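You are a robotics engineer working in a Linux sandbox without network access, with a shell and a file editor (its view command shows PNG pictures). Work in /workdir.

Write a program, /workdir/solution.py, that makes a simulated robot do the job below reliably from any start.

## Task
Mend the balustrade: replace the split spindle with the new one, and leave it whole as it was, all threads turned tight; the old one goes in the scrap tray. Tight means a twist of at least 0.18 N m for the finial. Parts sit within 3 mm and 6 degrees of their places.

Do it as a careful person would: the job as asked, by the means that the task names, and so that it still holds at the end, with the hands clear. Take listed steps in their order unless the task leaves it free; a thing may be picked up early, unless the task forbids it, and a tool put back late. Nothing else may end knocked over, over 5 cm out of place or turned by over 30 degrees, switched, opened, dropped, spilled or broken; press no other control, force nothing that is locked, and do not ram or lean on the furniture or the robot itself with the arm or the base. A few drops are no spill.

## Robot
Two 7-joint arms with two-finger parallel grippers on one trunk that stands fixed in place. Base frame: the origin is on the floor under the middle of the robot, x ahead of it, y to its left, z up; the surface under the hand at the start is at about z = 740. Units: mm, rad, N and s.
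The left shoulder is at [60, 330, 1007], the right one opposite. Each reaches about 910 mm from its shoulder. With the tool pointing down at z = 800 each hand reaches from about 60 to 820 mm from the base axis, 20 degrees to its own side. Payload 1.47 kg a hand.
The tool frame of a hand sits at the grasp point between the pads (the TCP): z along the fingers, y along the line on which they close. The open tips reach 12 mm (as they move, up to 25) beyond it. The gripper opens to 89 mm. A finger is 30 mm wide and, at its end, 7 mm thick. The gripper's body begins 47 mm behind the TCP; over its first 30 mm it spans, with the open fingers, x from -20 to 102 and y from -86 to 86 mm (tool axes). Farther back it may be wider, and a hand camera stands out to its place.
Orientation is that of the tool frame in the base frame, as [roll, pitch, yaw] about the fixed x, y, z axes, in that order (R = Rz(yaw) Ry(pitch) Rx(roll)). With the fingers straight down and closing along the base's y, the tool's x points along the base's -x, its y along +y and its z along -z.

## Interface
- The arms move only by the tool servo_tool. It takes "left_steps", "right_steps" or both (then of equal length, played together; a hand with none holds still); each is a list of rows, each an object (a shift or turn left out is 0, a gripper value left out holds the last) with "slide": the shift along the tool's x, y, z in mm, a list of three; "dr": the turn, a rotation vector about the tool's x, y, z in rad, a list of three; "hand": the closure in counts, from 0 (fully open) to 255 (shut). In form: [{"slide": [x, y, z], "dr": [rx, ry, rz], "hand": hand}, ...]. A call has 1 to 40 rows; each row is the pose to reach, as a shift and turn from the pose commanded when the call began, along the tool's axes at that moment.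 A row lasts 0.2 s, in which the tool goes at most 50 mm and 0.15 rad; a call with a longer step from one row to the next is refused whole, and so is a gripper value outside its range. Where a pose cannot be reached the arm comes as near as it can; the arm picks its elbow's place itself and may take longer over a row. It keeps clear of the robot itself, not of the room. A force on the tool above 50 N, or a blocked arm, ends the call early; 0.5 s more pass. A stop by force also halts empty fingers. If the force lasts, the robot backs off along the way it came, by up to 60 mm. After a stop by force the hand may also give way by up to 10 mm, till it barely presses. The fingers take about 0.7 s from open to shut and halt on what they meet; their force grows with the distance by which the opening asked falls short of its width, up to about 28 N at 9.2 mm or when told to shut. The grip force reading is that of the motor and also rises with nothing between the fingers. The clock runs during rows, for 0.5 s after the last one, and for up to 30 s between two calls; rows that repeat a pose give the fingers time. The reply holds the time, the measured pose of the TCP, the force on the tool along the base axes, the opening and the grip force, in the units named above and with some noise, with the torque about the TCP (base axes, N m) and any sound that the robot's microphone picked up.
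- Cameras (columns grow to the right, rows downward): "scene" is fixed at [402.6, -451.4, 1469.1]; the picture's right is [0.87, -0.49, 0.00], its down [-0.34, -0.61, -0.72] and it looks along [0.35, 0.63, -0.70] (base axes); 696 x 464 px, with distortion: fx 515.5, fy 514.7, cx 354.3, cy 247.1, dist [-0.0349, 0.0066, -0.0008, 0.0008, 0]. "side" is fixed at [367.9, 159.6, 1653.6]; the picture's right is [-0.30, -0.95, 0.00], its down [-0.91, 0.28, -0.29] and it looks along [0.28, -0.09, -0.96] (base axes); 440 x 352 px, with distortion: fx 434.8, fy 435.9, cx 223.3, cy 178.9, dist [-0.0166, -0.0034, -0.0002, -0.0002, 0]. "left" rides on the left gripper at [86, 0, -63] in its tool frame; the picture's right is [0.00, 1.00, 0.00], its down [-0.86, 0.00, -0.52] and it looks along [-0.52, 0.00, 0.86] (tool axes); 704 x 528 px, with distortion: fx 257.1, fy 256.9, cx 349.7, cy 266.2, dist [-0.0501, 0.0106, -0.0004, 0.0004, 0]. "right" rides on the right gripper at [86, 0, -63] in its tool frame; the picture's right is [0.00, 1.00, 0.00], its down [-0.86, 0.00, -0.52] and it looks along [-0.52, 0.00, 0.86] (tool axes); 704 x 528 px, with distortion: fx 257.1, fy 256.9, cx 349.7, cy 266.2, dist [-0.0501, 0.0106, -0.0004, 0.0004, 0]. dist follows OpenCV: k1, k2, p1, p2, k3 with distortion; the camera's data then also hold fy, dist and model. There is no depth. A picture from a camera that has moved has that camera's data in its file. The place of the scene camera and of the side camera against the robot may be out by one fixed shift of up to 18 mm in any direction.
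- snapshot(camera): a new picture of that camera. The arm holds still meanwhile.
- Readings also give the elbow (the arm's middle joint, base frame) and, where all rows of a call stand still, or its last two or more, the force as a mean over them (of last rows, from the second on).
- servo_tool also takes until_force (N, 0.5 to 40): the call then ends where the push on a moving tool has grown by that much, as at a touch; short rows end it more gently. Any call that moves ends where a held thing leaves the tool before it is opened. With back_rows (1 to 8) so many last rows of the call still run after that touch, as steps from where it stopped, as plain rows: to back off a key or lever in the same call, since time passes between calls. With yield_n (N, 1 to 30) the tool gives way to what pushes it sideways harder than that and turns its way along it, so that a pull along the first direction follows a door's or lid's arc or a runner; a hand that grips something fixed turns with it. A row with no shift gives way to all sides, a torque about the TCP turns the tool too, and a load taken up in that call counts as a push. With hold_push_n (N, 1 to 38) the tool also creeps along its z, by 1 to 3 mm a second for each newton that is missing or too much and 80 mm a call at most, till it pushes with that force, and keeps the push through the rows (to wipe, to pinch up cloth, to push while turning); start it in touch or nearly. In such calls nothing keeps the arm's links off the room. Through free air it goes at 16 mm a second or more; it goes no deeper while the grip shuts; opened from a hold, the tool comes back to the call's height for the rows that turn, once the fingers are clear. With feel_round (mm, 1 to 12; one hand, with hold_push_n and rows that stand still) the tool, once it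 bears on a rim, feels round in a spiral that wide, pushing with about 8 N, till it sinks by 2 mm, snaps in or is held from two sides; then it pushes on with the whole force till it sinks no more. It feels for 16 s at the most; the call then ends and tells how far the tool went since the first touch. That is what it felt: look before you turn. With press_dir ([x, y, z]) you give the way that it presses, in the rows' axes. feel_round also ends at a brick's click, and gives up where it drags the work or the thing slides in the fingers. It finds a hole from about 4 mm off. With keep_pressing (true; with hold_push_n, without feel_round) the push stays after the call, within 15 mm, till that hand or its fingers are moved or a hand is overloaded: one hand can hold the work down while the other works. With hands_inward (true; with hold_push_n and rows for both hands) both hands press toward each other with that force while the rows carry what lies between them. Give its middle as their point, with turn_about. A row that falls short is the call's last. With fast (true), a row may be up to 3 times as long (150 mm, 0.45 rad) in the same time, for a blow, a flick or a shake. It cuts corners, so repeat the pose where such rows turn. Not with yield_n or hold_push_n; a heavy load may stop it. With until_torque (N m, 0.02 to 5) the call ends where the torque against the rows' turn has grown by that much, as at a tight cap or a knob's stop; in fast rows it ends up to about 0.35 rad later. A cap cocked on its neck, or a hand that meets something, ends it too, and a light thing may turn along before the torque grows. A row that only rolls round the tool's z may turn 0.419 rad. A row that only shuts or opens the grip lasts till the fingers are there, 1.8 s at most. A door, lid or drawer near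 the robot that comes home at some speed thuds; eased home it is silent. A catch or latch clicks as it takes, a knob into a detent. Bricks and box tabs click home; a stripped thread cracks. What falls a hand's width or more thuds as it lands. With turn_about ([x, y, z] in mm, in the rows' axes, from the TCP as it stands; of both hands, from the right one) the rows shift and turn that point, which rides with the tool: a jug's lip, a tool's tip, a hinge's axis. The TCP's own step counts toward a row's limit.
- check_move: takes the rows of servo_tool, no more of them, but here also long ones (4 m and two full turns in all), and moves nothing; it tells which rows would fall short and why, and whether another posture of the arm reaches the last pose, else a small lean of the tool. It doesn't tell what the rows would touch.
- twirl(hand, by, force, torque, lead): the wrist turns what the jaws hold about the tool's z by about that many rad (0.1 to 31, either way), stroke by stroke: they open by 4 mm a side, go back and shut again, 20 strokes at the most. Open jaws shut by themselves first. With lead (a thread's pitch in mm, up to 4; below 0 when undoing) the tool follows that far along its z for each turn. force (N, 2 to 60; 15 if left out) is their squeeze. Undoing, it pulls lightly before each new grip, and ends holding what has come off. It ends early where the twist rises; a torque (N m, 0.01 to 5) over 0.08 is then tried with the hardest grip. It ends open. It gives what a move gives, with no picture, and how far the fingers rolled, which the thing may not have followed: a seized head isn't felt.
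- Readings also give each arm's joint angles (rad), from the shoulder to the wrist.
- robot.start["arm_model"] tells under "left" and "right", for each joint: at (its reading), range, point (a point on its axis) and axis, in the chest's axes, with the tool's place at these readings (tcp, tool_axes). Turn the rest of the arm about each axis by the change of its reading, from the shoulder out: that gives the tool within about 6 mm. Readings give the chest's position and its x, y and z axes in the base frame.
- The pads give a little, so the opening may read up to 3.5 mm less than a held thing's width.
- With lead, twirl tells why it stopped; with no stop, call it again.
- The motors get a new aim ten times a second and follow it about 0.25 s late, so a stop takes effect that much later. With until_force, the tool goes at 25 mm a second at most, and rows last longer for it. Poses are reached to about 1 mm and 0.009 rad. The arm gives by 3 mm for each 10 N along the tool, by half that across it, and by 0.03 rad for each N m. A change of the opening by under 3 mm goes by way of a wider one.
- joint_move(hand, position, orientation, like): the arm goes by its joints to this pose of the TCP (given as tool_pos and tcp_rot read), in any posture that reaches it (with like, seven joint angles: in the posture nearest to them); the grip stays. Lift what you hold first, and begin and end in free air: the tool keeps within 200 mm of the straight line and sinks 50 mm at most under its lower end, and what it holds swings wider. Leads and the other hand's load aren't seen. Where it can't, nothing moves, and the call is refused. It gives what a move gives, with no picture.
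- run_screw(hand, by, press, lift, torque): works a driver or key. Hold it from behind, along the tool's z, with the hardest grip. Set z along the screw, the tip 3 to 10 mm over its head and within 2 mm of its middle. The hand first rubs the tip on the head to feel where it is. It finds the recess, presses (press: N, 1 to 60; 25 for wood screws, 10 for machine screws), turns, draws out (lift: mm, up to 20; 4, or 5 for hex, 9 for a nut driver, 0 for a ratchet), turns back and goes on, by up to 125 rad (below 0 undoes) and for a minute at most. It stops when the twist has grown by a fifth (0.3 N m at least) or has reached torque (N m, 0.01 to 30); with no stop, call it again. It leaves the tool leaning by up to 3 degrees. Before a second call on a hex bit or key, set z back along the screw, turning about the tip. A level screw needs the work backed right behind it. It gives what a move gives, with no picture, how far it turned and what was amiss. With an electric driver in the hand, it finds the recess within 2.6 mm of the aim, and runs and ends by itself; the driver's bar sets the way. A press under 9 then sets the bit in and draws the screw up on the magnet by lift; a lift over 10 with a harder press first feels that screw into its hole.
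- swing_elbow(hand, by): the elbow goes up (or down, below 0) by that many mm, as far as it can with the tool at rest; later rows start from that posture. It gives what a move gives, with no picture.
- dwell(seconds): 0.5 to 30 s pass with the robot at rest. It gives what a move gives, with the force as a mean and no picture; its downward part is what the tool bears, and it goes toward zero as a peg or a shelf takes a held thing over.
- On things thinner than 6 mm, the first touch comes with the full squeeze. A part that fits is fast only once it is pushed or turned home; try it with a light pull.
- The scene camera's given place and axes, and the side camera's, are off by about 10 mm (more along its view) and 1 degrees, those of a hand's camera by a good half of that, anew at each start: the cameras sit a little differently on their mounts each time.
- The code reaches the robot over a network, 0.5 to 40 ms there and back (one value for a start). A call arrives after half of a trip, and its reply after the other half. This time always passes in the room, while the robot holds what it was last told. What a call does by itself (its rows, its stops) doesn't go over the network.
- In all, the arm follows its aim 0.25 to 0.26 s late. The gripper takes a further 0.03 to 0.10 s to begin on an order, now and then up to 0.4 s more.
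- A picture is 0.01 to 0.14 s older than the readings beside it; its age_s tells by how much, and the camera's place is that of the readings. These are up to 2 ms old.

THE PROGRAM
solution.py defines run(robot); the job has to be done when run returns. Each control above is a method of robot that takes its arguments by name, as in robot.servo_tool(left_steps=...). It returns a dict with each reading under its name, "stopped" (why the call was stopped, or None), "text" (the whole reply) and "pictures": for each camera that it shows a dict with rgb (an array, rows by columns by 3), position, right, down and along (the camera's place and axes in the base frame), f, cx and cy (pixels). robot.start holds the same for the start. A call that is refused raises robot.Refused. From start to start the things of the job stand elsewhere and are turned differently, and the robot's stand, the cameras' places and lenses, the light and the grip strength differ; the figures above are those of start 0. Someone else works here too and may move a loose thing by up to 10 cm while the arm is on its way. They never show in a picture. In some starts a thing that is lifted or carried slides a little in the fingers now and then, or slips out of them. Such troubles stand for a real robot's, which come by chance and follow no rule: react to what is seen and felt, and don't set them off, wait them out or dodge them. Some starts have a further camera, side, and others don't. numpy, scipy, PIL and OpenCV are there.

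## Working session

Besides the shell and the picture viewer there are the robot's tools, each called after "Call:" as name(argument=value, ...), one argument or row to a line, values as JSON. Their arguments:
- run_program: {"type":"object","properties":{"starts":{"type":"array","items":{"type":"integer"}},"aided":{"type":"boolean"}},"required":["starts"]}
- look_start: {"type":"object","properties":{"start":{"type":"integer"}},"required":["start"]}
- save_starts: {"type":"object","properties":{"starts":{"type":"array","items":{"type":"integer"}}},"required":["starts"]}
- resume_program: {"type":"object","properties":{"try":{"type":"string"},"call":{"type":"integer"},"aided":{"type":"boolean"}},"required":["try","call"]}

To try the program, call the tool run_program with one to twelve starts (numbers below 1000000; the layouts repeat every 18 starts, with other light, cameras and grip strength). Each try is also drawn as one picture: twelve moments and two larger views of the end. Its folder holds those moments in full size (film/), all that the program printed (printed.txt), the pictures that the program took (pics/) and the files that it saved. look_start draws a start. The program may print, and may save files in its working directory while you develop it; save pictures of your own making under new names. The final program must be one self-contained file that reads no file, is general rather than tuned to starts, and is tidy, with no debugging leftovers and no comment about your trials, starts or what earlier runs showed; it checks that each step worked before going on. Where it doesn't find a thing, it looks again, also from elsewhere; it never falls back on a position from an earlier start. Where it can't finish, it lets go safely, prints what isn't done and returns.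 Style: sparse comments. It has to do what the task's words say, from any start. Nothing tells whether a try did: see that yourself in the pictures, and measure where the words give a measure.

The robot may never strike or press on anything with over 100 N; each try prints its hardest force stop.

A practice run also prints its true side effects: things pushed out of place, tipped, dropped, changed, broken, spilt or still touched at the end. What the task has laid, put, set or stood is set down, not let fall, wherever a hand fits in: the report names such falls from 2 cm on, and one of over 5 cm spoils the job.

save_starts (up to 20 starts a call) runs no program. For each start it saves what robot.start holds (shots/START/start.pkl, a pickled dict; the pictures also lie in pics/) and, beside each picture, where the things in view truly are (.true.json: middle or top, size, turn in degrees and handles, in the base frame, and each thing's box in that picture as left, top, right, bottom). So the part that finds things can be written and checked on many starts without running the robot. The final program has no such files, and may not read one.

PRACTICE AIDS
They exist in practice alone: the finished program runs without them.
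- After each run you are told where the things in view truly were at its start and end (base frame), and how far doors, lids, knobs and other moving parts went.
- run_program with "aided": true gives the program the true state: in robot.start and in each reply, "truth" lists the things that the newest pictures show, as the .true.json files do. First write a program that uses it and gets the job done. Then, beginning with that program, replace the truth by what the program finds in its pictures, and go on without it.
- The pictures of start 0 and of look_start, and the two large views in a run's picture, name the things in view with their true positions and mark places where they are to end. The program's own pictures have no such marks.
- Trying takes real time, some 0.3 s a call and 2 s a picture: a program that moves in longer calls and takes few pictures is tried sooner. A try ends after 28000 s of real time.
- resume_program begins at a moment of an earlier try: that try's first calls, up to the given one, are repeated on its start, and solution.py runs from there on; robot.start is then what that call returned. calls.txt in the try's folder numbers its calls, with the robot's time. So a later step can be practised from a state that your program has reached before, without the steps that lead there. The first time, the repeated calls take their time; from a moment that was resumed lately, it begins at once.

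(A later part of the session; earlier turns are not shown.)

```bash
cd /workdir && cat src/00_head.py src/10_shapes.py src/20_vision.py
```

```text
"""Mend the balustrade: finials and rail off, split spindle out, new one in, rail and finials back."""
import math
from collections import namedtuple

import cv2
import numpy as np
from scipy.ndimage import gaussian_filter1d, uniform_filter1d
from scipy.spatial.transform import Rotation

X, Y, Z = np.eye(3)
DOWN = np.diag([-1.0, 1.0, -1.0])


class Trouble(Exception):
    """A step failed, but may be tried again after a new look."""


class Lost(Trouble):
    """The fingers are empty where they should hold a part."""


class Stuck(Exception):
    """The job cannot go on."""


# ---------------------------------------------------------------- geometry

def norm(v):
    return float(np.linalg.norm(v))


def unit(v):
    return np.asarray(v, float) / max(norm(v), 1e-9)


def turn(vector):
    return cv2.Rodrigues(np.asarray(vector, float))[0]


def rotvec(matrix):
    return Rotation.from_matrix(matrix).as_rotvec()


def wrap(angle, period=2 * math.pi):
    return (angle + period / 2) % period - period / 2


def heading(v):
    return math.atan2(v[1], v[0])


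def swing(a, b):
    """The shortest turn that takes direction a to b."""
    axis = np.cross(a, b)
    return turn(unit(axis) * math.atan2(norm(axis), a @ b))


def tool_axes(yaw, lean=0.0):
    """Fingers down with the camera facing `yaw`; a positive lean lowers the camera."""
    return turn(Z * yaw) @ turn(-Y * lean) @ DOWN


def at_height(p, z):
    return np.array([p[0], p[1], z], float)


class Pose:
    def __init__(self, p=(0, 0, 0), R=None):
        self.p = np.array(p, float)
        self.R = np.eye(3) if R is None else np.array(R, float)

    def __call__(self, points):
        return np.asarray(points, float) @ self.R.T + self.p

    def __matmul__(self, other):
        return Pose(self(other.p), self.R @ other.R)

    @property
    def inv(self):
        return Pose(-self.R.T @ self.p, self.R.T)

    def shifted(self, d):
        return Pose(self.p + d, self.R)

    def nudged(self, d):
        """Shifted by d[:3] and turned by d[3:] about its own origin, along the parent's axes."""
        return Pose(self.p + d[:3], turn(d[3:]) @ self.R)

    def toward(self, other, share):
        return self.nudged(share * np.r_[other.p - self.p, rotvec(other.R @ self.R.T)])


# ---------------------------------------------------------------- shapes of the parts (mm)

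def ring(radius, z, n=24):
    a = np.arange(n) * 2 * math.pi / n
    return np.c_[radius * np.cos(a), radius * np.sin(a), np.full(n, float(z))]


def lathe(profile):
    return [np.vstack([ring(r0, z0), ring(r1, z1)]) for (z0, r0), (z1, r1) in zip(profile, profile[1:])]


def slab(length, width, low, high, corner=0.0, cuts=1):
    """A box along x with rounded upright edges, cut into short convex pieces."""
    pieces = []
    ends = np.linspace(-length / 2 + corner, length / 2 - corner, cuts + 1)
    for pair in zip(ends, ends[1:]):
        pieces.append(np.vstack([ring(corner, z, 12 if corner else 1) + (x, side * (width / 2 - corner), 0)
                                 for x in pair for side in (-1, 1) for z in (low, high)]))
    return pieces


def moved(pieces, shift):
    return [piece + shift for piece in pieces]


class Shape:
    """Convex pieces whose outline is sought in the pictures.

    `spine` holds points well inside, `rests` the ways it can rest on a table,
    and `holes` the rims of its holes as (x, z, radius).
    """

    def __init__(self, pieces, colour="wood", spine=(), rests=(), holes=()):
        self.pieces, self.colour, self.rests, self.holes = pieces, colour, rests, holes
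        self.spine = np.array(spine, float)
        self.corners = np.vstack(pieces)
        self.width = float(np.ptp(self.corners[:, 1]))


def lying(height, rise=0.0):
    return Pose(Z * height, turn(Y * (math.pi / 2 - rise)))


TABLE_ABOUT = 740.0
POST_X = (-165, 165)
HOLE_X = (-110, -55, 0, 55, 110)
SPINDLE_Z, RAIL_Z, FINIAL_Z, SPARE_Z = 65.0, 108.5, 135.0, 53.0
THREAD_PITCH, THREAD_LENGTH = 1.0, 6.0
TRAY_FLOOR = 4.0

SPINDLE_HALF = [(0, 8.8), (9, 8.1), (17, 5.4), (21, 7.3), (25, 5.6), (28, 8.8), (37, 8.8), (37, 4.7),
                (42.3, 4.7), (46, 2.3)]
SPINDLE_PIECES = lathe([(-z, r) for z, r in SPINDLE_HALF[:0:-1]] + SPINDLE_HALF)
SPINDLE, SPLIT = (Shape(SPINDLE_PIECES, colour, np.outer([-34, -22, -10, 0, 10, 22, 34], Z),
                        [Pose(SPARE_Z * Z), lying(9)]) for colour in ("wood", "ashen"))
FINIAL = Shape(lathe([(-20, 10.7), (-15.8, 10.7), (-13.3, 7.4), (-9, 11.8), (-4, 13.3), (2, 13.5), (8, 12.4),
                      (12, 9.8), (15.6, 5), (20, 3.9), (21, 0.5)]),
               spine=[-16 * Z, -7 * Z, 7 * Z, 15 * Z, 7 * X, -7 * X, 7 * Y, -7 * Y],
               rests=[Pose(20 * Z), lying(13.7, 0.15)])
RAIL = Shape(slab(370, 28, -6.5, 6.5, 9.7, 12), spine=np.outer(np.linspace(-178, 178, 14), X),
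             rests=[Pose(6.5 * Z), Pose(14 * Z, turn(X * math.pi / 2))],
             holes=[(x, z, 5.7) for x in POST_X + HOLE_X for z in (-6.5, 6.5)])
TRAY = Shape([np.vstack(slab(130, 90, 19, 22, 12) + slab(122, 82, 0, 1, 8))], "red",
             [(x, y, 8) for x in (-50, -17, 17, 50) for y in (-30, 0, 30)], [Pose()])
TRAY_WALLS = Shape(slab(130, 90, 0, TRAY_FLOOR) + [piece for side in (-1, 1) for piece in
                   moved(slab(130, 3, 0, 22), side * 43.5 * Y) + moved(slab(3, 90, 0, 22), side * 63.5 * X)])
PROPPED = Pose((0, 0, 132), turn(X * 1.1))
LEAFLET = Shape([PROPPED(strip + y * Y) for y in np.arange(-135, 136, 27) for strip in slab(420, 27, -1, 0)], "paper",
                PROPPED([(x, y, 0) for x in np.linspace(-195, 195, 7) for y in (-135, -45, 45, 135)]), [Pose()])
POST = lathe([(28, 12.8), (40, 12.8), (44, 7.8), (56, 11.7), (80, 7.8), (86, 11.8), (90, 8.7), (93, 11.8),
              (102, 11.8)])
FRAME = Shape(slab(379, 43.5, 8, 28, 2, 6) + [piece for x in POST_X for piece in
                                              moved(POST + lathe([(102, 3), (126, 3)]), x * X)])
BALUSTRADE = Shape(FRAME.pieces + moved(RAIL.pieces, RAIL_Z * Z)
                   + [piece for x in POST_X for piece in moved(FINIAL.pieces, (x, 0, FINIAL_Z))]
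                   + [piece for x in HOLE_X for piece in moved(SPINDLE_PIECES, (x, 0, SPINDLE_Z))],
                   spine=[(x, 0, z) for x in np.linspace(-175, 175, 15) for z in (18, RAIL_Z)]
                   + [(x, 0, z) for x in POST_X for z in (45, 60, 75, 90, FINIAL_Z - 5, FINIAL_Z + 8)], rests=[Pose()])


# ---------------------------------------------------------------- pictures

def ramp(x, low, high):
    return np.clip((x - low) / (high - low), 0, 1)


def sample(image, uv):
    uv = np.asarray(uv, np.float32)
    return cv2.remap(image, uv[..., 0], uv[..., 1], cv2.INTER_LINEAR, borderMode=cv2.BORDER_REPLICATE)


def tip_reach(opening):
    """How far the finger tips stand beyond the TCP."""
    return math.sqrt(55.0 ** 2 - (opening / 2 - 8.9) ** 2) - 30.0


def hand_boxes(opening):
    """The gripper as (low corner, high corner) boxes in the tool frame; the first two are the pads."""
    tip, half = tip_reach(opening), opening / 2
    fingers = [((-15, half, tip - 38), (15, half + 8, tip)),
               ((-15, half + 2, tip - 60), (15, half + 18, tip - 30)),
               ((-18, min(half + 2, 30), -100), (18, half + 30, tip - 52)),
               ((-18, half + 20, -100), (18, max(half + 43, 56), tip - 64))]
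    boxes = []
    for low, high in fingers:
        boxes += [(low, high), ((low[0], -high[1], low[2]), (high[0], -low[1], high[2]))]
    return boxes + [((-22, -46, -77), (30, 46, -47)), ((-40, -50, -150), (40, 50, -77)),
                    ((-68, -24, -150), (-30, 24, -85)), ((66, -18, -85), (104, 18, -45)),
                    ((30, -8, -125), (80, 8, -70)), ((-48, -48, -210), (48, 48, -150)),
                    ((-85, -85, -330), (85, 85, -210))]


class Camera:
    """A hand camera: where it really sits on the tool, and what grey looks like to it."""

    def __init__(self, mount):
        self.given = self.mount = mount
        self.greys = []


class View:
    """One picture, with maps of how well each pixel matches each material."""

    def __init__(self, picture, camera, tool, opening):
        self.camera, self.tool, self.opening = camera, tool, opening
        self.focal = np.array([picture["f"], picture.get("fy", picture["f"])], float)
        self.centre = np.array([picture["cx"], picture["cy"]], float)
        self.dist = np.array(picture.get("dist", np.zeros(5)), float)
        rgb = np.asarray(picture["rgb"], np.float32)
        self.size = rgb.shape[:2]
        self.rgb = rgb / self.table_grey(cv2.GaussianBlur(rgb, (0, 0), 2.0))
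        red, green, blue = cv2.split(cv2.GaussianBlur(self.rgb, (0, 0), 0.8))
        warmth = (red - blue) / (red + 0.08)
        hue = (green - blue) / np.maximum(red - blue, 0.02)
        strong = ramp(warmth, 0.2, 0.38)
        lit = ramp(green, 0.15, 0.3)
        self.maps = {
            "wood": strong * ramp(hue, 0.1, 0.18) * ramp(hue, 0.52, 0.44),
            "pine": strong * ramp(hue, 0.46, 0.54) * ramp(hue, 0.9, 0.8),
            "red": ramp(warmth, 0.15, 0.3) * ramp(hue, 0.18, 0.11),
            "ashen": ramp(warmth, 0.05, 0.11) * ramp(warmth, 0.38, 0.28) * ramp(hue, 0.25, 0.4) * lit,
            "paper": ramp(cv2.medianBlur(warmth, 5), 0.012, 0.032),
            "table": ramp(np.abs(warmth), 0.09, 0.05) * ramp(green, 0.3, 0.45)}
        self.covered = np.zeros(self.size, np.uint8)
        self.gripper_for = self.gripper = None

    def table_grey(self, soft):
        gx, gy = np.meshgrid(np.arange(180, 900, 12), np.arange(-450, 450, 12))
        uv, seen = self.project(np.c_[gx.ravel(), gy.ravel(), np.full(gx.size, TABLE_ABOUT)])
        colours = sample(soft, uv[None, seen])[0] if seen.sum() > 50 else soft[::8, ::8].reshape(-1, 3)
        top = colours.max(1)
        plain = colours[(top > 0.5 * np.percentile(top, 80)) & (top - colours.min(1) < 0.3 * top)]
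        return np.maximum(np.median(plain if len(plain) else colours, axis=0), 1).astype(np.float32)

    @property
    def pose(self):
        return self.tool @ self.camera.mount

    def pixels(self, local):
        xy = np.clip(local[..., :2] / np.maximum(local[..., 2:], 1.0), -4, 4)
        x, y = xy[..., 0], xy[..., 1]
        k1, k2, p1, p2, k3 = self.dist
        r2 = np.minimum(x * x + y * y, 5.0)
        gain = 1 + r2 * (k1 + r2 * (k2 + r2 * k3))
        bent = np.stack([x * gain + 2 * p1 * x * y + p2 * (r2 + 2 * x * x),
                         y * gain + p1 * (r2 + 2 * y * y) + 2 * p2 * x * y], -1)
        return bent * self.focal + self.centre

    def within(self, uv, margin=0):
        return ((uv >= margin) & (uv <= np.array(self.size[::-1]) - 1 - margin)).all(-1)

    def project(self, points):
        local = self.pose.inv(points)
        uv = self.pixels(local)
        return uv, (local[..., 2] > 10) & self.within(uv)

    def outlines(self, pieces, pose):
        """For each piece, the corners that bound it in the picture, in order."""
        local = self.pose.inv @ pose
        for piece in pieces:
            q = local(piece)
            if q[:, 2].min() > 8:
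                hull = cv2.convexHull((q[:, :2] / q[:, 2:]).astype(np.float32), returnPoints=False).ravel()
                yield piece[hull], self.pixels(q[hull])

    def paint(self, outlines):
        mask = np.zeros(self.size, np.uint8)
        for _, uv in outlines:
            cv2.fillConvexPoly(mask, np.round(uv * 16).astype(np.int32), 1, shift=4)
        return mask

    def silhouette(self, shape, pose, grow=0):
        mask = self.paint(self.outlines(shape.pieces, pose))
        return cv2.dilate(mask, np.ones((2 * grow + 1,) * 2, np.uint8))

    @property
    def hidden(self):
        """The pixels that the camera's own gripper or other known things cover."""
        if self.gripper_for is not self.camera.mount:
            boxes = [np.array(np.meshgrid(*zip(*box))).reshape(3, -1).T for box in hand_boxes(self.opening)[:9]]
            boxes = [np.maximum(box, (-99, -99, -65)) for box in boxes]
            grow = 25 if self.camera.mount is self.camera.given else 2
            self.gripper_for, self.gripper = self.camera.mount, self.silhouette(Shape(boxes), self.tool, grow)
        return self.gripper | self.covered

    def cover(self, things):
        self.covered = np.zeros(self.size, np.uint8)
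        for shape, pose in things:
            self.covered |= self.silhouette(shape, pose, 3)

    def read(self, image, points):
        """The image's values where the points appear, and which of them are in plain view."""
        uv, seen = self.project(points)
        column, row = np.moveaxis(np.where(seen[..., None], np.round(uv), 0).astype(int), -1, 0)
        return image[row, column], seen & (self.hidden[row, column] == 0)

    def contour(self, shape, pose):
        """Points of the shape on its outline, with their pixels and outward normals."""
        outlines = list(self.outlines(shape.pieces, pose))
        if not outlines:
            return np.zeros((0, 3)), np.zeros((0, 2)), np.zeros((0, 2))
        a, ua = (np.vstack(part) for part in zip(*outlines))
        b, ub = (np.vstack([np.roll(v, -1, 0) for v in part]) for part in zip(*outlines))
        length = np.linalg.norm(ub - ua, axis=1) + 1e-9
        ends = np.cumsum(length)
        along = np.arange(0.7, ends[-1], 2.5)
        i = np.searchsorted(ends, along)
        points = b[i] + (a - b)[i] * ((ends[i] - along) / length[i])[:, None]
        normal = ((ub - ua) / length[:, None])[i, ::-1] * (1, -1)
        uv, _ = self.project(pose(points))
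        keep = self.within(uv, 4)
        points, uv, normal = points[keep], uv[keep], normal[keep]
        column, row = np.round(uv + 2 * normal).astype(int).T
        keep = self.paint(outlines)[row, column] == 0
        return points[keep], uv[keep], normal[keep]

    def rims(self, shape, pose):
        """The same for the rims of the holes that face the camera; normals point into the hole."""
        eye = pose.inv(self.pose.p)
        points = np.array([ring(r, z, 20) + x * X for x, z, r in shape.holes
                           if (eye[2] - z) * np.sign(z) > 0.3 * norm(eye - x * X)]).reshape(-1, 20, 3)
        uv, seen = self.project(pose(points))
        normal = (np.roll(uv, 1, 1) - np.roll(uv, -1, 1))[..., ::-1] * (1, -1)
        normal *= np.sign((normal * (np.roll(uv, 10, 1) - uv)).sum(-1, keepdims=True))
        normal /= np.linalg.norm(normal, axis=-1, keepdims=True) + 1e-9
        keep = seen & self.within(uv, 4)
        return points[keep], uv[keep], normal[keep]

    def edges(self, shape, pose, reach):
        """Match the outline to edges within `reach` pixels: points, pixels found, normals, weights."""
        outer, inner = self.contour(shape, pose), self.rims(shape, pose)
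        points, uv, normal = (np.vstack(pair) for pair in zip(outer, inner))
        column, row = np.round(uv - 2 * normal).astype(int).T
        keep = self.hidden[row, column] == 0
        is_rim = (np.arange(len(uv)) >= len(outer[0]))[keep]
        points, uv, normal = points[keep], uv[keep], normal[keep]
        if not len(uv):
            return points, uv, normal, np.zeros(0)
        s = np.arange(-reach - 4, reach + 4.1, 0.5)
        lines = uv[:, None] + s[:, None] * normal[:, None]
        rgb = sample(self.rgb, lines)
        slope = gaussian_filter1d(rgb, 1.3, axis=1, order=1)
        member = uniform_filter1d(sample(self.maps[shape.colour], lines), 5, axis=1)
        red = uniform_filter1d(rgb[..., 0], 5, axis=1)
        step = np.clip(np.roll(member, 4, 1) - np.roll(member, -4, 1), 0, 1)
        darker = ramp(np.roll(red, -4, 1) / (np.roll(red, 4, 1) + 0.02), 0.85, 0.55) * np.roll(member, 4, 1)
        step[is_rim] = np.maximum(step, darker)[is_rim]
        sharp = np.linalg.norm(slope, axis=2)
        score = step * np.sqrt(sharp) * np.exp(-0.5 * (s / reach) ** 2) * (np.abs(s) <= reach)
        k = np.arange(len(uv))
        best = np.clip(score.argmax(1), 4, len(s) - 5)
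        weight = ramp(step[k, best], 0.3, 0.6) * (score[k, best] > 0)
        best += sharp[k[:, None], best[:, None] + np.arange(-2, 3)].argmax(1) - 2
        before, peak, after = sharp[k, best - 1], sharp[k, best], sharp[k, best + 1]
        fine = np.clip(0.5 * (after - before) / np.maximum(2 * peak - before - after, 1e-6), -0.5, 0.5)
        return points, uv + (s[best] + 0.5 * fine)[:, None] * normal, normal, weight


def solve(misses, weight, prior, scale):
    """A few robust Gauss-Newton steps; `prior` is the offset from the first guess, in its sigmas."""
    x = np.zeros(len(prior))
    base = misses(x)
    jacobian = np.array([(misses(step) - base) / 1e-3 for step in 1e-3 * np.eye(len(x))]).T
    for _ in range(8):
        w = weight / (1 + ((base + jacobian @ x) / scale) ** 2) ** 2 / (2 * scale) ** 2
        x = -np.linalg.solve(jacobian.T * w @ jacobian + np.eye(len(x)), jacobian.T @ (w * base) + prior)
    return x


def fit(views, shape, pose, freedom, reaches=(12, 8, 5, 3, 2, 2), calibrate=False):
    """Fit a shape's pose to the pictures, and with `calibrate` the cameras' mounts too.

    Each row of `freedom` is a shift and turn by which the guess may well be out.
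    Returns the pose and the share of the outline that lies on an edge.
    """
    freedom = np.asarray(freedom, float)
    cameras = list({id(v.camera): v.camera for v in views}.values()) if calibrate else []
    slack = np.array([8, 8, 8, 0.015, 0.015, 0.015])
    n = len(freedom)
    total = np.zeros(n)
    share = 0.0
    for reach in reaches:
        found = [view.edges(shape, pose, reach) for view in views]
        weight = np.concatenate([f[3] for f in found])
        if weight.sum() < 8:
            return pose, 0.0

        def mounts(x):
            return {id(c): c.mount.nudged(d * slack) for c, d in zip(cameras, x[n:].reshape(-1, 6))}

        def misses(x):
            placed, mount = pose.nudged(x[:n] @ freedom), mounts(x)
            local = [(v.tool @ mount.get(id(v.camera), v.camera.mount)).inv @ placed for v in views]
            return np.concatenate([((v.pixels(t(points)) - uv) * normal).sum(1)
                                   for v, t, (points, uv, normal, _) in zip(views, local, found)])

        offsets = [np.r_[c.mount.p - c.given.p, rotvec(c.mount.R @ c.given.R.T)] / slack for c in cameras]
        x = solve(misses, weight, np.concatenate([total] + offsets), 0.6 * reach)
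        share = float(np.mean((weight > 0.3) & (np.abs(misses(x)) < 1.5)))
        for camera, mount in zip(cameras, mounts(x).values()):
            camera.mount = mount
        pose = pose.nudged(x[:n] @ freedom)
        total += x[:n]
    return pose, share


def free(shift=(0, 0, 0), turns=(0, 0, 0)):
    sigma = np.r_[shift, turns].astype(float)
    return np.diag(sigma)[sigma > 0]
```

```bash
cd /workdir && cat src/30_finding.py src/40_arm.py src/50_planning.py
```

```text
# ---------------------------------------------------------------- finding things

def guesses(views, shape, spots, count):
    """The likeliest resting poses on `spots`: the spine on the shape's colour, the surroundings not."""
    maps = [cv2.GaussianBlur(view.maps[shape.colour], (0, 0), 2.5) for view in views]

    def colour_at(points):
        readings = [view.read(image, points) for view, image in zip(views, maps)]
        total = sum((value * seen).mean(1) for value, seen in readings)
        return (total + 0.06) / (sum(seen.mean(1) for _, seen in readings) + 0.2)

    found = []
    for rest in shape.rests:
        spine = rest(shape.spine)
        middle = spine.mean(0)
        half = np.abs(rest(shape.corners)).max(0) * (1, 1, 0)
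        halo = rest.p + (half + (9, 9, 0)) * [(1, 0, 0), (-1, 0, 0), (0.5, 1, 0), (0.5, -1, 0), (-0.5, 1, 0),
                                              (-0.5, -1, 0)]
        near = spots[colour_at(spots[:, None] + middle) > 0.31]
        if not len(near):
            continue
        period = 2 * math.pi if shape in (FINIAL, LEAFLET) else math.pi
        yaws = np.arange(0, period, 6 / half[0]) if half[0] > 1.2 * half[1] else [0.0]
        scores = np.array([colour_at(near[:, None] + spine @ turn(Z * -yaw))
                           - 0.4 * colour_at(near[:, None] + halo @ turn(Z * -yaw)) for yaw in yaws])
        for _ in range(count):
            k, i = np.unravel_index(scores.argmax(), scores.shape)
            if scores[k, i] < 0.2:
                break
            found.append((scores[k, i], Pose(near[i], turn(Z * yaws[k])) @ rest))
            alike = np.abs(wrap(np.array(yaws) - yaws[k], period)) < 25 / half[0]
            scores[np.ix_(alike, np.linalg.norm(near - near[i], axis=1) < 18)] = 0
    return [pose for _, pose in sorted(found, key=lambda item: -item[0])[:count]]


def filling(views, shape, pose, colour=None):
    """The share of the visible silhouette that has the colour, and how much of it is visible at best."""
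    inside, area, visible = 0.0, 1e-6, 0.0
    for view in views:
        whole = view.silhouette(shape, pose) > 0
        plain = whole & (view.hidden == 0)
        inside += view.maps[colour or shape.colour][plain].sum()
        area += plain.sum()
        visible = max(visible, view.project(pose(shape.spine))[1].mean() * plain.sum() / max(whole.sum(), 1))
    return inside / area, visible


def grid(low, high, step, z):
    x, y = np.meshgrid(np.arange(low[0], high[0], step), np.arange(low[1], high[1], step), indexing="ij")
    return np.stack([x, y, np.full(x.shape, z)], -1).astype(float)


def best_match(views, shape, poses, seats=()):
    """Fit the shape from each of the poses; the fit that the pictures bear out best, or None."""
    best, best_score = None, 0.0
    for pose in poses:
        if any(norm(pose.p - seat.p) < 15 for seat in seats):
            freedom = free((0.5, 0.5, 5), (0.02, 0.02, 0.003))
        else:
            standing = shape in (FINIAL, SPINDLE, SPLIT) and abs(pose.R[2, 2]) > 0.9
            freedom = free((8, 8, 0), (0, 0, 0 if standing else 0.3))
        pose, share = fit(views, shape, pose, freedom)
        fill, visible = filling(views, shape, pose)
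        if share > 0.55 and fill > 0.6 and visible > 0.25 and share + fill > best_score:
            best, best_score = pose, share + fill
    return best


def find_balustrade(views):
    """Its frame, with x along the rail to the left, before the cameras are calibrated."""
    spots = grid((300, -450), (850, 450), 6, TABLE_ABOUT).reshape(-1, 3)

    def rough(view, pose):
        return fit([view], BALUSTRADE, pose, free((15, 15, 10), (0, 0, 0.05)), (14, 9, 5, 3, 2))

    fits = [rough(view, guess) for view in views for guess in guesses([view], BALUSTRADE, spots, 6)]
    pose, share = max(fits, key=lambda found: found[1], default=(None, 0.0))
    if share < 0.55:
        return None
    pose = Pose(at_height(pose.p, TABLE_ABOUT), turn(Z * (heading(pose.R[:, 0]) % math.pi)))
    # The spindles repeat, so a fit may be a whole number of them out.
    return max((pose @ Pose(x * X) for x in HOLE_X), key=lambda pose: sum(rough(view, pose)[1] for view in views))


# ---------------------------------------------------------------- the arms

def spaced(poses, step, angle):
    """The path through the poses, without its start, cut into steps of at most `step` mm and `angle` rad."""
    path = []
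    for a, b in zip(poses, poses[1:]):
        n = math.ceil(max(norm(b.p - a.p) / step, norm(rotvec(b.R @ a.R.T)) / angle) - 1e-6)
        path += [a.toward(b, (k + 1) / n) for k in range(n)]
    return path or poses[-1:]


def rows_from(start, poses):
    rows, last = [], np.zeros(3)
    for pose in poses:
        local = start.inv @ pose
        vector = rotvec(local.R)
        last = min((vector + k * 2 * math.pi * unit(vector) for k in (0, -1, 1)), key=lambda v: norm(v - last))
        rows.append({"slide": local.p.tolist(), "dr": last.tolist()})
    return rows


def upright(pose):
    """The tool hung straight down from about the same wrist."""
    return Pose(pose.p - 180 * pose.R[:, 2] * (1, 1, 0), tool_axes(heading(pose.R[:, 1]) - math.pi / 2))


class Arm:
    """One arm. Its `twist` is the last joint's turn: 0 and 2 pi lie just past the stops."""

    def __init__(self, robot, side):
        self.robot, self.side = robot, side
        self.sign = 1 if side == "left" else -1
        chest = Pose(robot.start["chest position"], np.transpose(robot.start["chest axes"]))
        self.shoulder = chest(robot.start["arm_model"][side]["point"][0])
        self.rest = self.posed(at_height(self.shoulder + (340, -70 * self.sign, 0), TABLE_ABOUT + 300), math.pi)
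        self.camera = self.held = self.hold = None
        self.read(robot.start)

    def read(self, reply):
        side = self.side
        self.pose = Pose(reply[side + "_tool_pos"], Rotation.from_euler("xyz", reply[side + "_tcp_rot"]).as_matrix())
        self.opening = max(reply[side + "_gripper_width"], 0.0)
        self.torque = reply[side + "_ft_torque"][2]
        self.stopped = reply["stopped"]
        if self.held and (self.opening < 4 or "left the tool" in (self.stopped or "")):
            part, self.held = self.held, None
            raise Lost(f"the {part.name} left the fingers")

    def servo(self, rows, **options):
        self.read(self.robot.servo_tool(**{self.side + "_steps": rows}, **options))

    def look(self):
        picture = self.robot.snapshot(camera=self.side)["pictures"][self.side]
        if self.camera is None:
            axes = Rotation.from_matrix(np.c_[picture["right"], picture["down"], picture["along"]]).as_matrix()
            self.camera = Camera(self.pose.inv @ Pose(picture["position"], axes))
        return View(picture, self.camera, self.pose, self.opening)

    def twist(self, pose):
        pose = upright(pose)
        return self.sign * (heading(-pose.R[:, 0]) - heading(pose.p - self.shoulder)) % (2 * math.pi)

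    def posed(self, p, twist):
        return Pose(p, tool_axes(heading(p - self.shoulder) + self.sign * twist))

    def stretch(self, pose):
        """How far from the shoulder the wrist has to be, as a share of the arm's length."""
        wrist = pose.R.T @ (pose.p - self.shoulder) - 247 * Z
        return math.hypot(norm(wrist[:2]) - 76, wrist[2]) / 649

    def way(self, start, goal):
        """Closely spaced poses to the goal. The hand travels at a middling twist, or the elbow swings out."""
        a, b = upright(start), upright(goal)
        first, last = self.twist(a), self.twist(b)
        if norm((goal.p - start.p)[:2]) < 120 and norm(rotvec(goal.R @ start.R.T)) < 0.4 and abs(last - first) < 2:
            return spaced([start, goal], 20, 0.14)
        leave, arrive = np.clip([first, last], math.pi - 1.3, math.pi + 1.3)
        corners = [np.r_[a.p, first], np.r_[a.p, leave], np.r_[b.p, arrive], np.r_[b.p, last]]
        stages = [stage for u, v in zip(corners, corners[1:]) for stage in
                  np.linspace(u, v, math.ceil(max(norm((v - u)[:3]) / 19, abs(v - u)[3] / 0.135)) + 1)]
        return spaced([start] + [self.posed(stage[:3], stage[3]) for stage in stages] + [goal], 20, 0.14)

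    def reaches(self, *legs):
        path = [pose for leg in legs for pose in leg[::-(len(leg) * len(legs) // 40 + 1)][::-1]]
        try:
            reply = self.robot.check_move(**{self.side + "_steps": rows_from(self.pose, path)})
        except self.robot.Refused:
            return False
        return "fall short" not in reply["text"]

    def follow(self, poses, step=30, **options):
        """Go through the poses; False if something stopped the arm."""
        path = [self.pose] + spaced([self.pose] + list(poses), step, 0.145)
        for k in range(0, len(path) - 1, 36):
            self.servo(rows_from(path[k], path[k + 1:k + 37]), **options)
            if self.stopped:
                return False
        return True

    def rise(self, by, step=20, **options):
        return self.follow([self.pose.shifted(by * Z)], step, **options)

    def settle(self, goal, within=0.6):
        """Creep up on a pose; the joints stick a little, so each try goes only part of the way."""
        for _ in range(8):
            miss, askew = norm((goal.p - self.pose.p) * (1, 1, 0.5)), rotvec(goal.R @ self.pose.R.T)
            if miss < within and norm(askew * (0.5, 0.5, 1)) < 0.008 * within:
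                return
            if not self.follow([self.pose.toward(goal, 1.0 if miss > 2.5 or norm(askew) > 0.02 else 0.55)], 15):
                break
        if norm(goal.p - self.pose.p) > 3:
            raise Trouble(f"the {self.side} hand did not get to its place")

    def roll(self, angle, advance=0.0, step=0.41, **options):
        n = max(math.ceil(abs(angle) / step), 1)
        self.servo([{"slide": [0, 0, advance * k / n], "dr": [0, 0, angle * k / n]} for k in range(1, n + 1)],
                   **options)

    def roll_to(self, twist):
        self.roll((self.twist(self.pose) - twist) * self.sign)

    def wait(self, seconds):
        self.read(self.robot.dwell(seconds=seconds))

    def open(self, width):
        self.held = None
        self.servo([{"hand": round(float(np.interp(width, (0, 18.8, 36.7, 54, 88.7), (250, 200, 150, 100, 0))))}])

    def shut(self):
        self.servo([{"hand": 255}])

    def unwind(self):
        """Go through free air to the resting place, in the posture with the elbow on top."""
        self.read(self.robot.joint_move(hand=self.side, position=self.rest.p.tolist(),
                                        orientation=Rotation.from_matrix(self.rest.R).as_euler("xyz").tolist(),
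                                        like=[0.2, -0.3, 0, 2.1, 0, 1.3, 0]))


# ---------------------------------------------------------------- room to move

CELL, MAP_LOW, MAP_HIGH = 2.0, np.array((60, -640)), np.array((1060, 640))
Grasp = namedtuple("Grasp", "arm hold pick place opening")


def disc(radius):
    return cv2.getStructuringElement(cv2.MORPH_ELLIPSE, (2 * round(radius / CELL) + 1,) * 2)


class Relief:
    """How high things stand above the table, cell by cell."""

    def __init__(self, table, things, clutter=0.0):
        heights = np.zeros(((MAP_HIGH - MAP_LOW) / CELL).astype(int), np.float32)
        pieces = [pose(piece) for shape, pose in things for piece in (TRAY_WALLS if shape is TRAY else shape).pieces]
        for points in sorted(pieces, key=lambda points: points[:, 2].max()):
            outline = cv2.convexHull(np.round(16 * (points[:, 1::-1] - MAP_LOW[::-1]) / CELL).astype(np.int32))
            cv2.fillConvexPoly(heights, outline, points[:, 2].max() - table, shift=4)
        self.table, self.widened = table, {0: np.maximum(heights, clutter)}

    @staticmethod
    def at(image, points):
        cells = np.clip(np.round((points[..., :2] - MAP_LOW) / CELL).astype(int), 0, np.array(image.shape) - 1)
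        return image[cells[..., 0], cells[..., 1]]

    def heights(self, margin=0):
        if margin not in self.widened:
            self.widened[margin] = cv2.dilate(self.widened[0], disc(margin))
        return self.widened[margin]

    def lift(self, points, margin):
        """How far the points must rise to clear all that is within `margin` to their sides."""
        return float((self.table + self.at(self.heights(margin), points) - points[:, 2]).max())

    def gap(self, points):
        gap = 0
        for margin in (2, 6, 12, 30):
            if self.lift(points, margin) > 0:
                break
            gap = margin
        return gap

    def room(self):
        return CELL * cv2.distanceTransform((self.heights() < 1).astype(np.uint8), cv2.DIST_L2, 5)


def clutter_heights(views, table, known):
    """Whatever else hides the table: small patches count as low, large ones as rising steeply."""
    cells = grid(MAP_LOW, MAP_HIGH, CELL, table)
    bare = shown = 0.0
    for view in views:
        view.cover(known)
        value, seen = view.read(view.maps["table"], cells)
        bare, shown = bare + value * seen, shown + seen
    taken = (bare < 0.35 * shown) | ((shown == 0) & (Relief(table, known).heights(30) == 0))
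    taken = cv2.morphologyEx(taken.astype(np.uint8), cv2.MORPH_CLOSE, disc(6))
    taken = cv2.morphologyEx(taken, cv2.MORPH_OPEN, disc(4))
    large = cv2.morphologyEx(taken, cv2.MORPH_OPEN, disc(36))
    return 30 * taken + 2 * CELL * np.minimum(cv2.distanceTransform(large, cv2.DIST_L2, 5), 60)


def hand_points(opening):
    points = []
    for low, high in hand_boxes(opening):
        step = 6 if high[2] > -60 else 14
        axes = [np.linspace(a, b, math.ceil((b - a) / step) + 1) for a, b in zip(low, high)]
        block = np.stack(np.meshgrid(*axes), -1).reshape(-1, 3)
        points.append(block[(np.isclose(block, low) | np.isclose(block, high)).any(1)])
    return np.vstack(points)


def route(arm, start, goal, relief, points):
    """The arm's way, raised until the tool's `points` clear everything; it ends above the goal."""
    path = [start] + arm.way(start, goal)
    needed = np.array([pose.p[2] + max(relief.lift(pose(points), 18) + 22, 0) for pose in path])
    along = np.cumsum([0] + [norm((b.p - a.p)[:2]) + 60 * norm(b.R - a.R) for a, b in zip(path, path[1:])])
    heights = (needed - np.maximum(np.abs(along[:, None] - along) - 12, 0)).max(1)
    return [Pose(at_height(pose.p, z), pose.R) for pose, z in zip(path, heights)]


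def holds(shape):
    """Ways to have a part between the pads, as (cost, its pose in the tool frame)."""
    tip = tip_reach(shape.width)
    if shape is RAIL:
        return [(0.0, Pose((tip - 4) * Z, DOWN @ turn(Z * angle))) for angle in (0, math.pi)]
    if shape is FINIAL:
        ways = [(0, 0, 0, 14), (0, 1.42, 0, 11)] + [(0, tilt, -7, 8) for tilt in (0.45, 0.55, 0.65)]
    else:
        ways = ([(0, 0, 0, 3), (0, math.pi / 2, 0, 6.5)] + [(0, tilt, 0, 11) for tilt in (0.65, 0.8, 0.95)]
                + [(2, tilt, -9, 4) for tilt in (0.68, 0.79, 0.9)])
    return [(cost, Pose((side * aside, 0, tip - depth), turn(Y * side * tilt) @ DOWN))
            for cost, tilt, aside, depth in ways for side in ((1, -1) if tilt else (1,))]


def symmetries(shape):
    spins = [turn(Z * angle) for angle in np.arange(1 if shape is RAIL else 24) * math.pi / 12]
    return spins if shape in (RAIL, FINIAL) else spins + [DOWN @ spin for spin in spins]


def stances(arm, shape, hold, poses, relief, most_lean):
    """Tool poses that have the held part at one of the poses, as (cost, tool pose, gap to other things)."""
    points, found = hand_points(shape.width + 10), []
    for pose in poses:
        for spin in symmetries(shape):
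            tool = Pose(pose.p, pose.R @ spin) @ hold.inv
            lean = math.acos(np.clip(-tool.R[2, 2], -1, 1))
            if lean > most_lean or abs(tool.R[2, 1]) > 0.1:
                continue
            wound, stretch = abs(arm.twist(tool) - math.pi), arm.stretch(tool)
            gap = relief.gap(tool(points)) if wound < 2.8 and stretch < 0.98 else 0
            if gap:
                inward = -tool.R[:, 2] @ unit((tool.p - arm.shoulder) * (1, 1, 0))
                found.append((lean ** 2 + 2 * max(inward, 0) + 0.04 * wound ** 2 + 3 / min(gap, 12)
                              + stretch + 10 * max(stretch - 0.92, 0), tool, gap))
    return sorted(found, key=lambda stance: stance[0])


def choose_grasp(leans, shape, pose, goals, relief):
    """The easiest way for one of the arms to take a part to one of the goals, or None."""
    options = []
    for arm, most_lean in leans.items():
        for cost, hold in holds(shape):
            picks = stances(arm, shape, hold, [pose], relief, most_lean)[:4]
            places = stances(arm, shape, hold, goals, relief, most_lean)[:4] if picks else []
            options += [(cost + a + b, Grasp(arm, hold, pick, place, shape.width + 8 + 1.1 * gap))
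                        for a, pick, gap in picks for b, place, _ in places]
    for _, grasp in sorted(options, key=lambda option: option[0])[:25]:
        arm, points = grasp.arm, np.vstack([hand_points(grasp.opening), grasp.hold(shape.corners)])
        if arm.reaches(route(arm, arm.pose, grasp.pick, relief, points) + [grasp.pick],
                       route(arm, grasp.pick, grasp.place, relief, points) + [grasp.place]):
            return grasp
    return None
```

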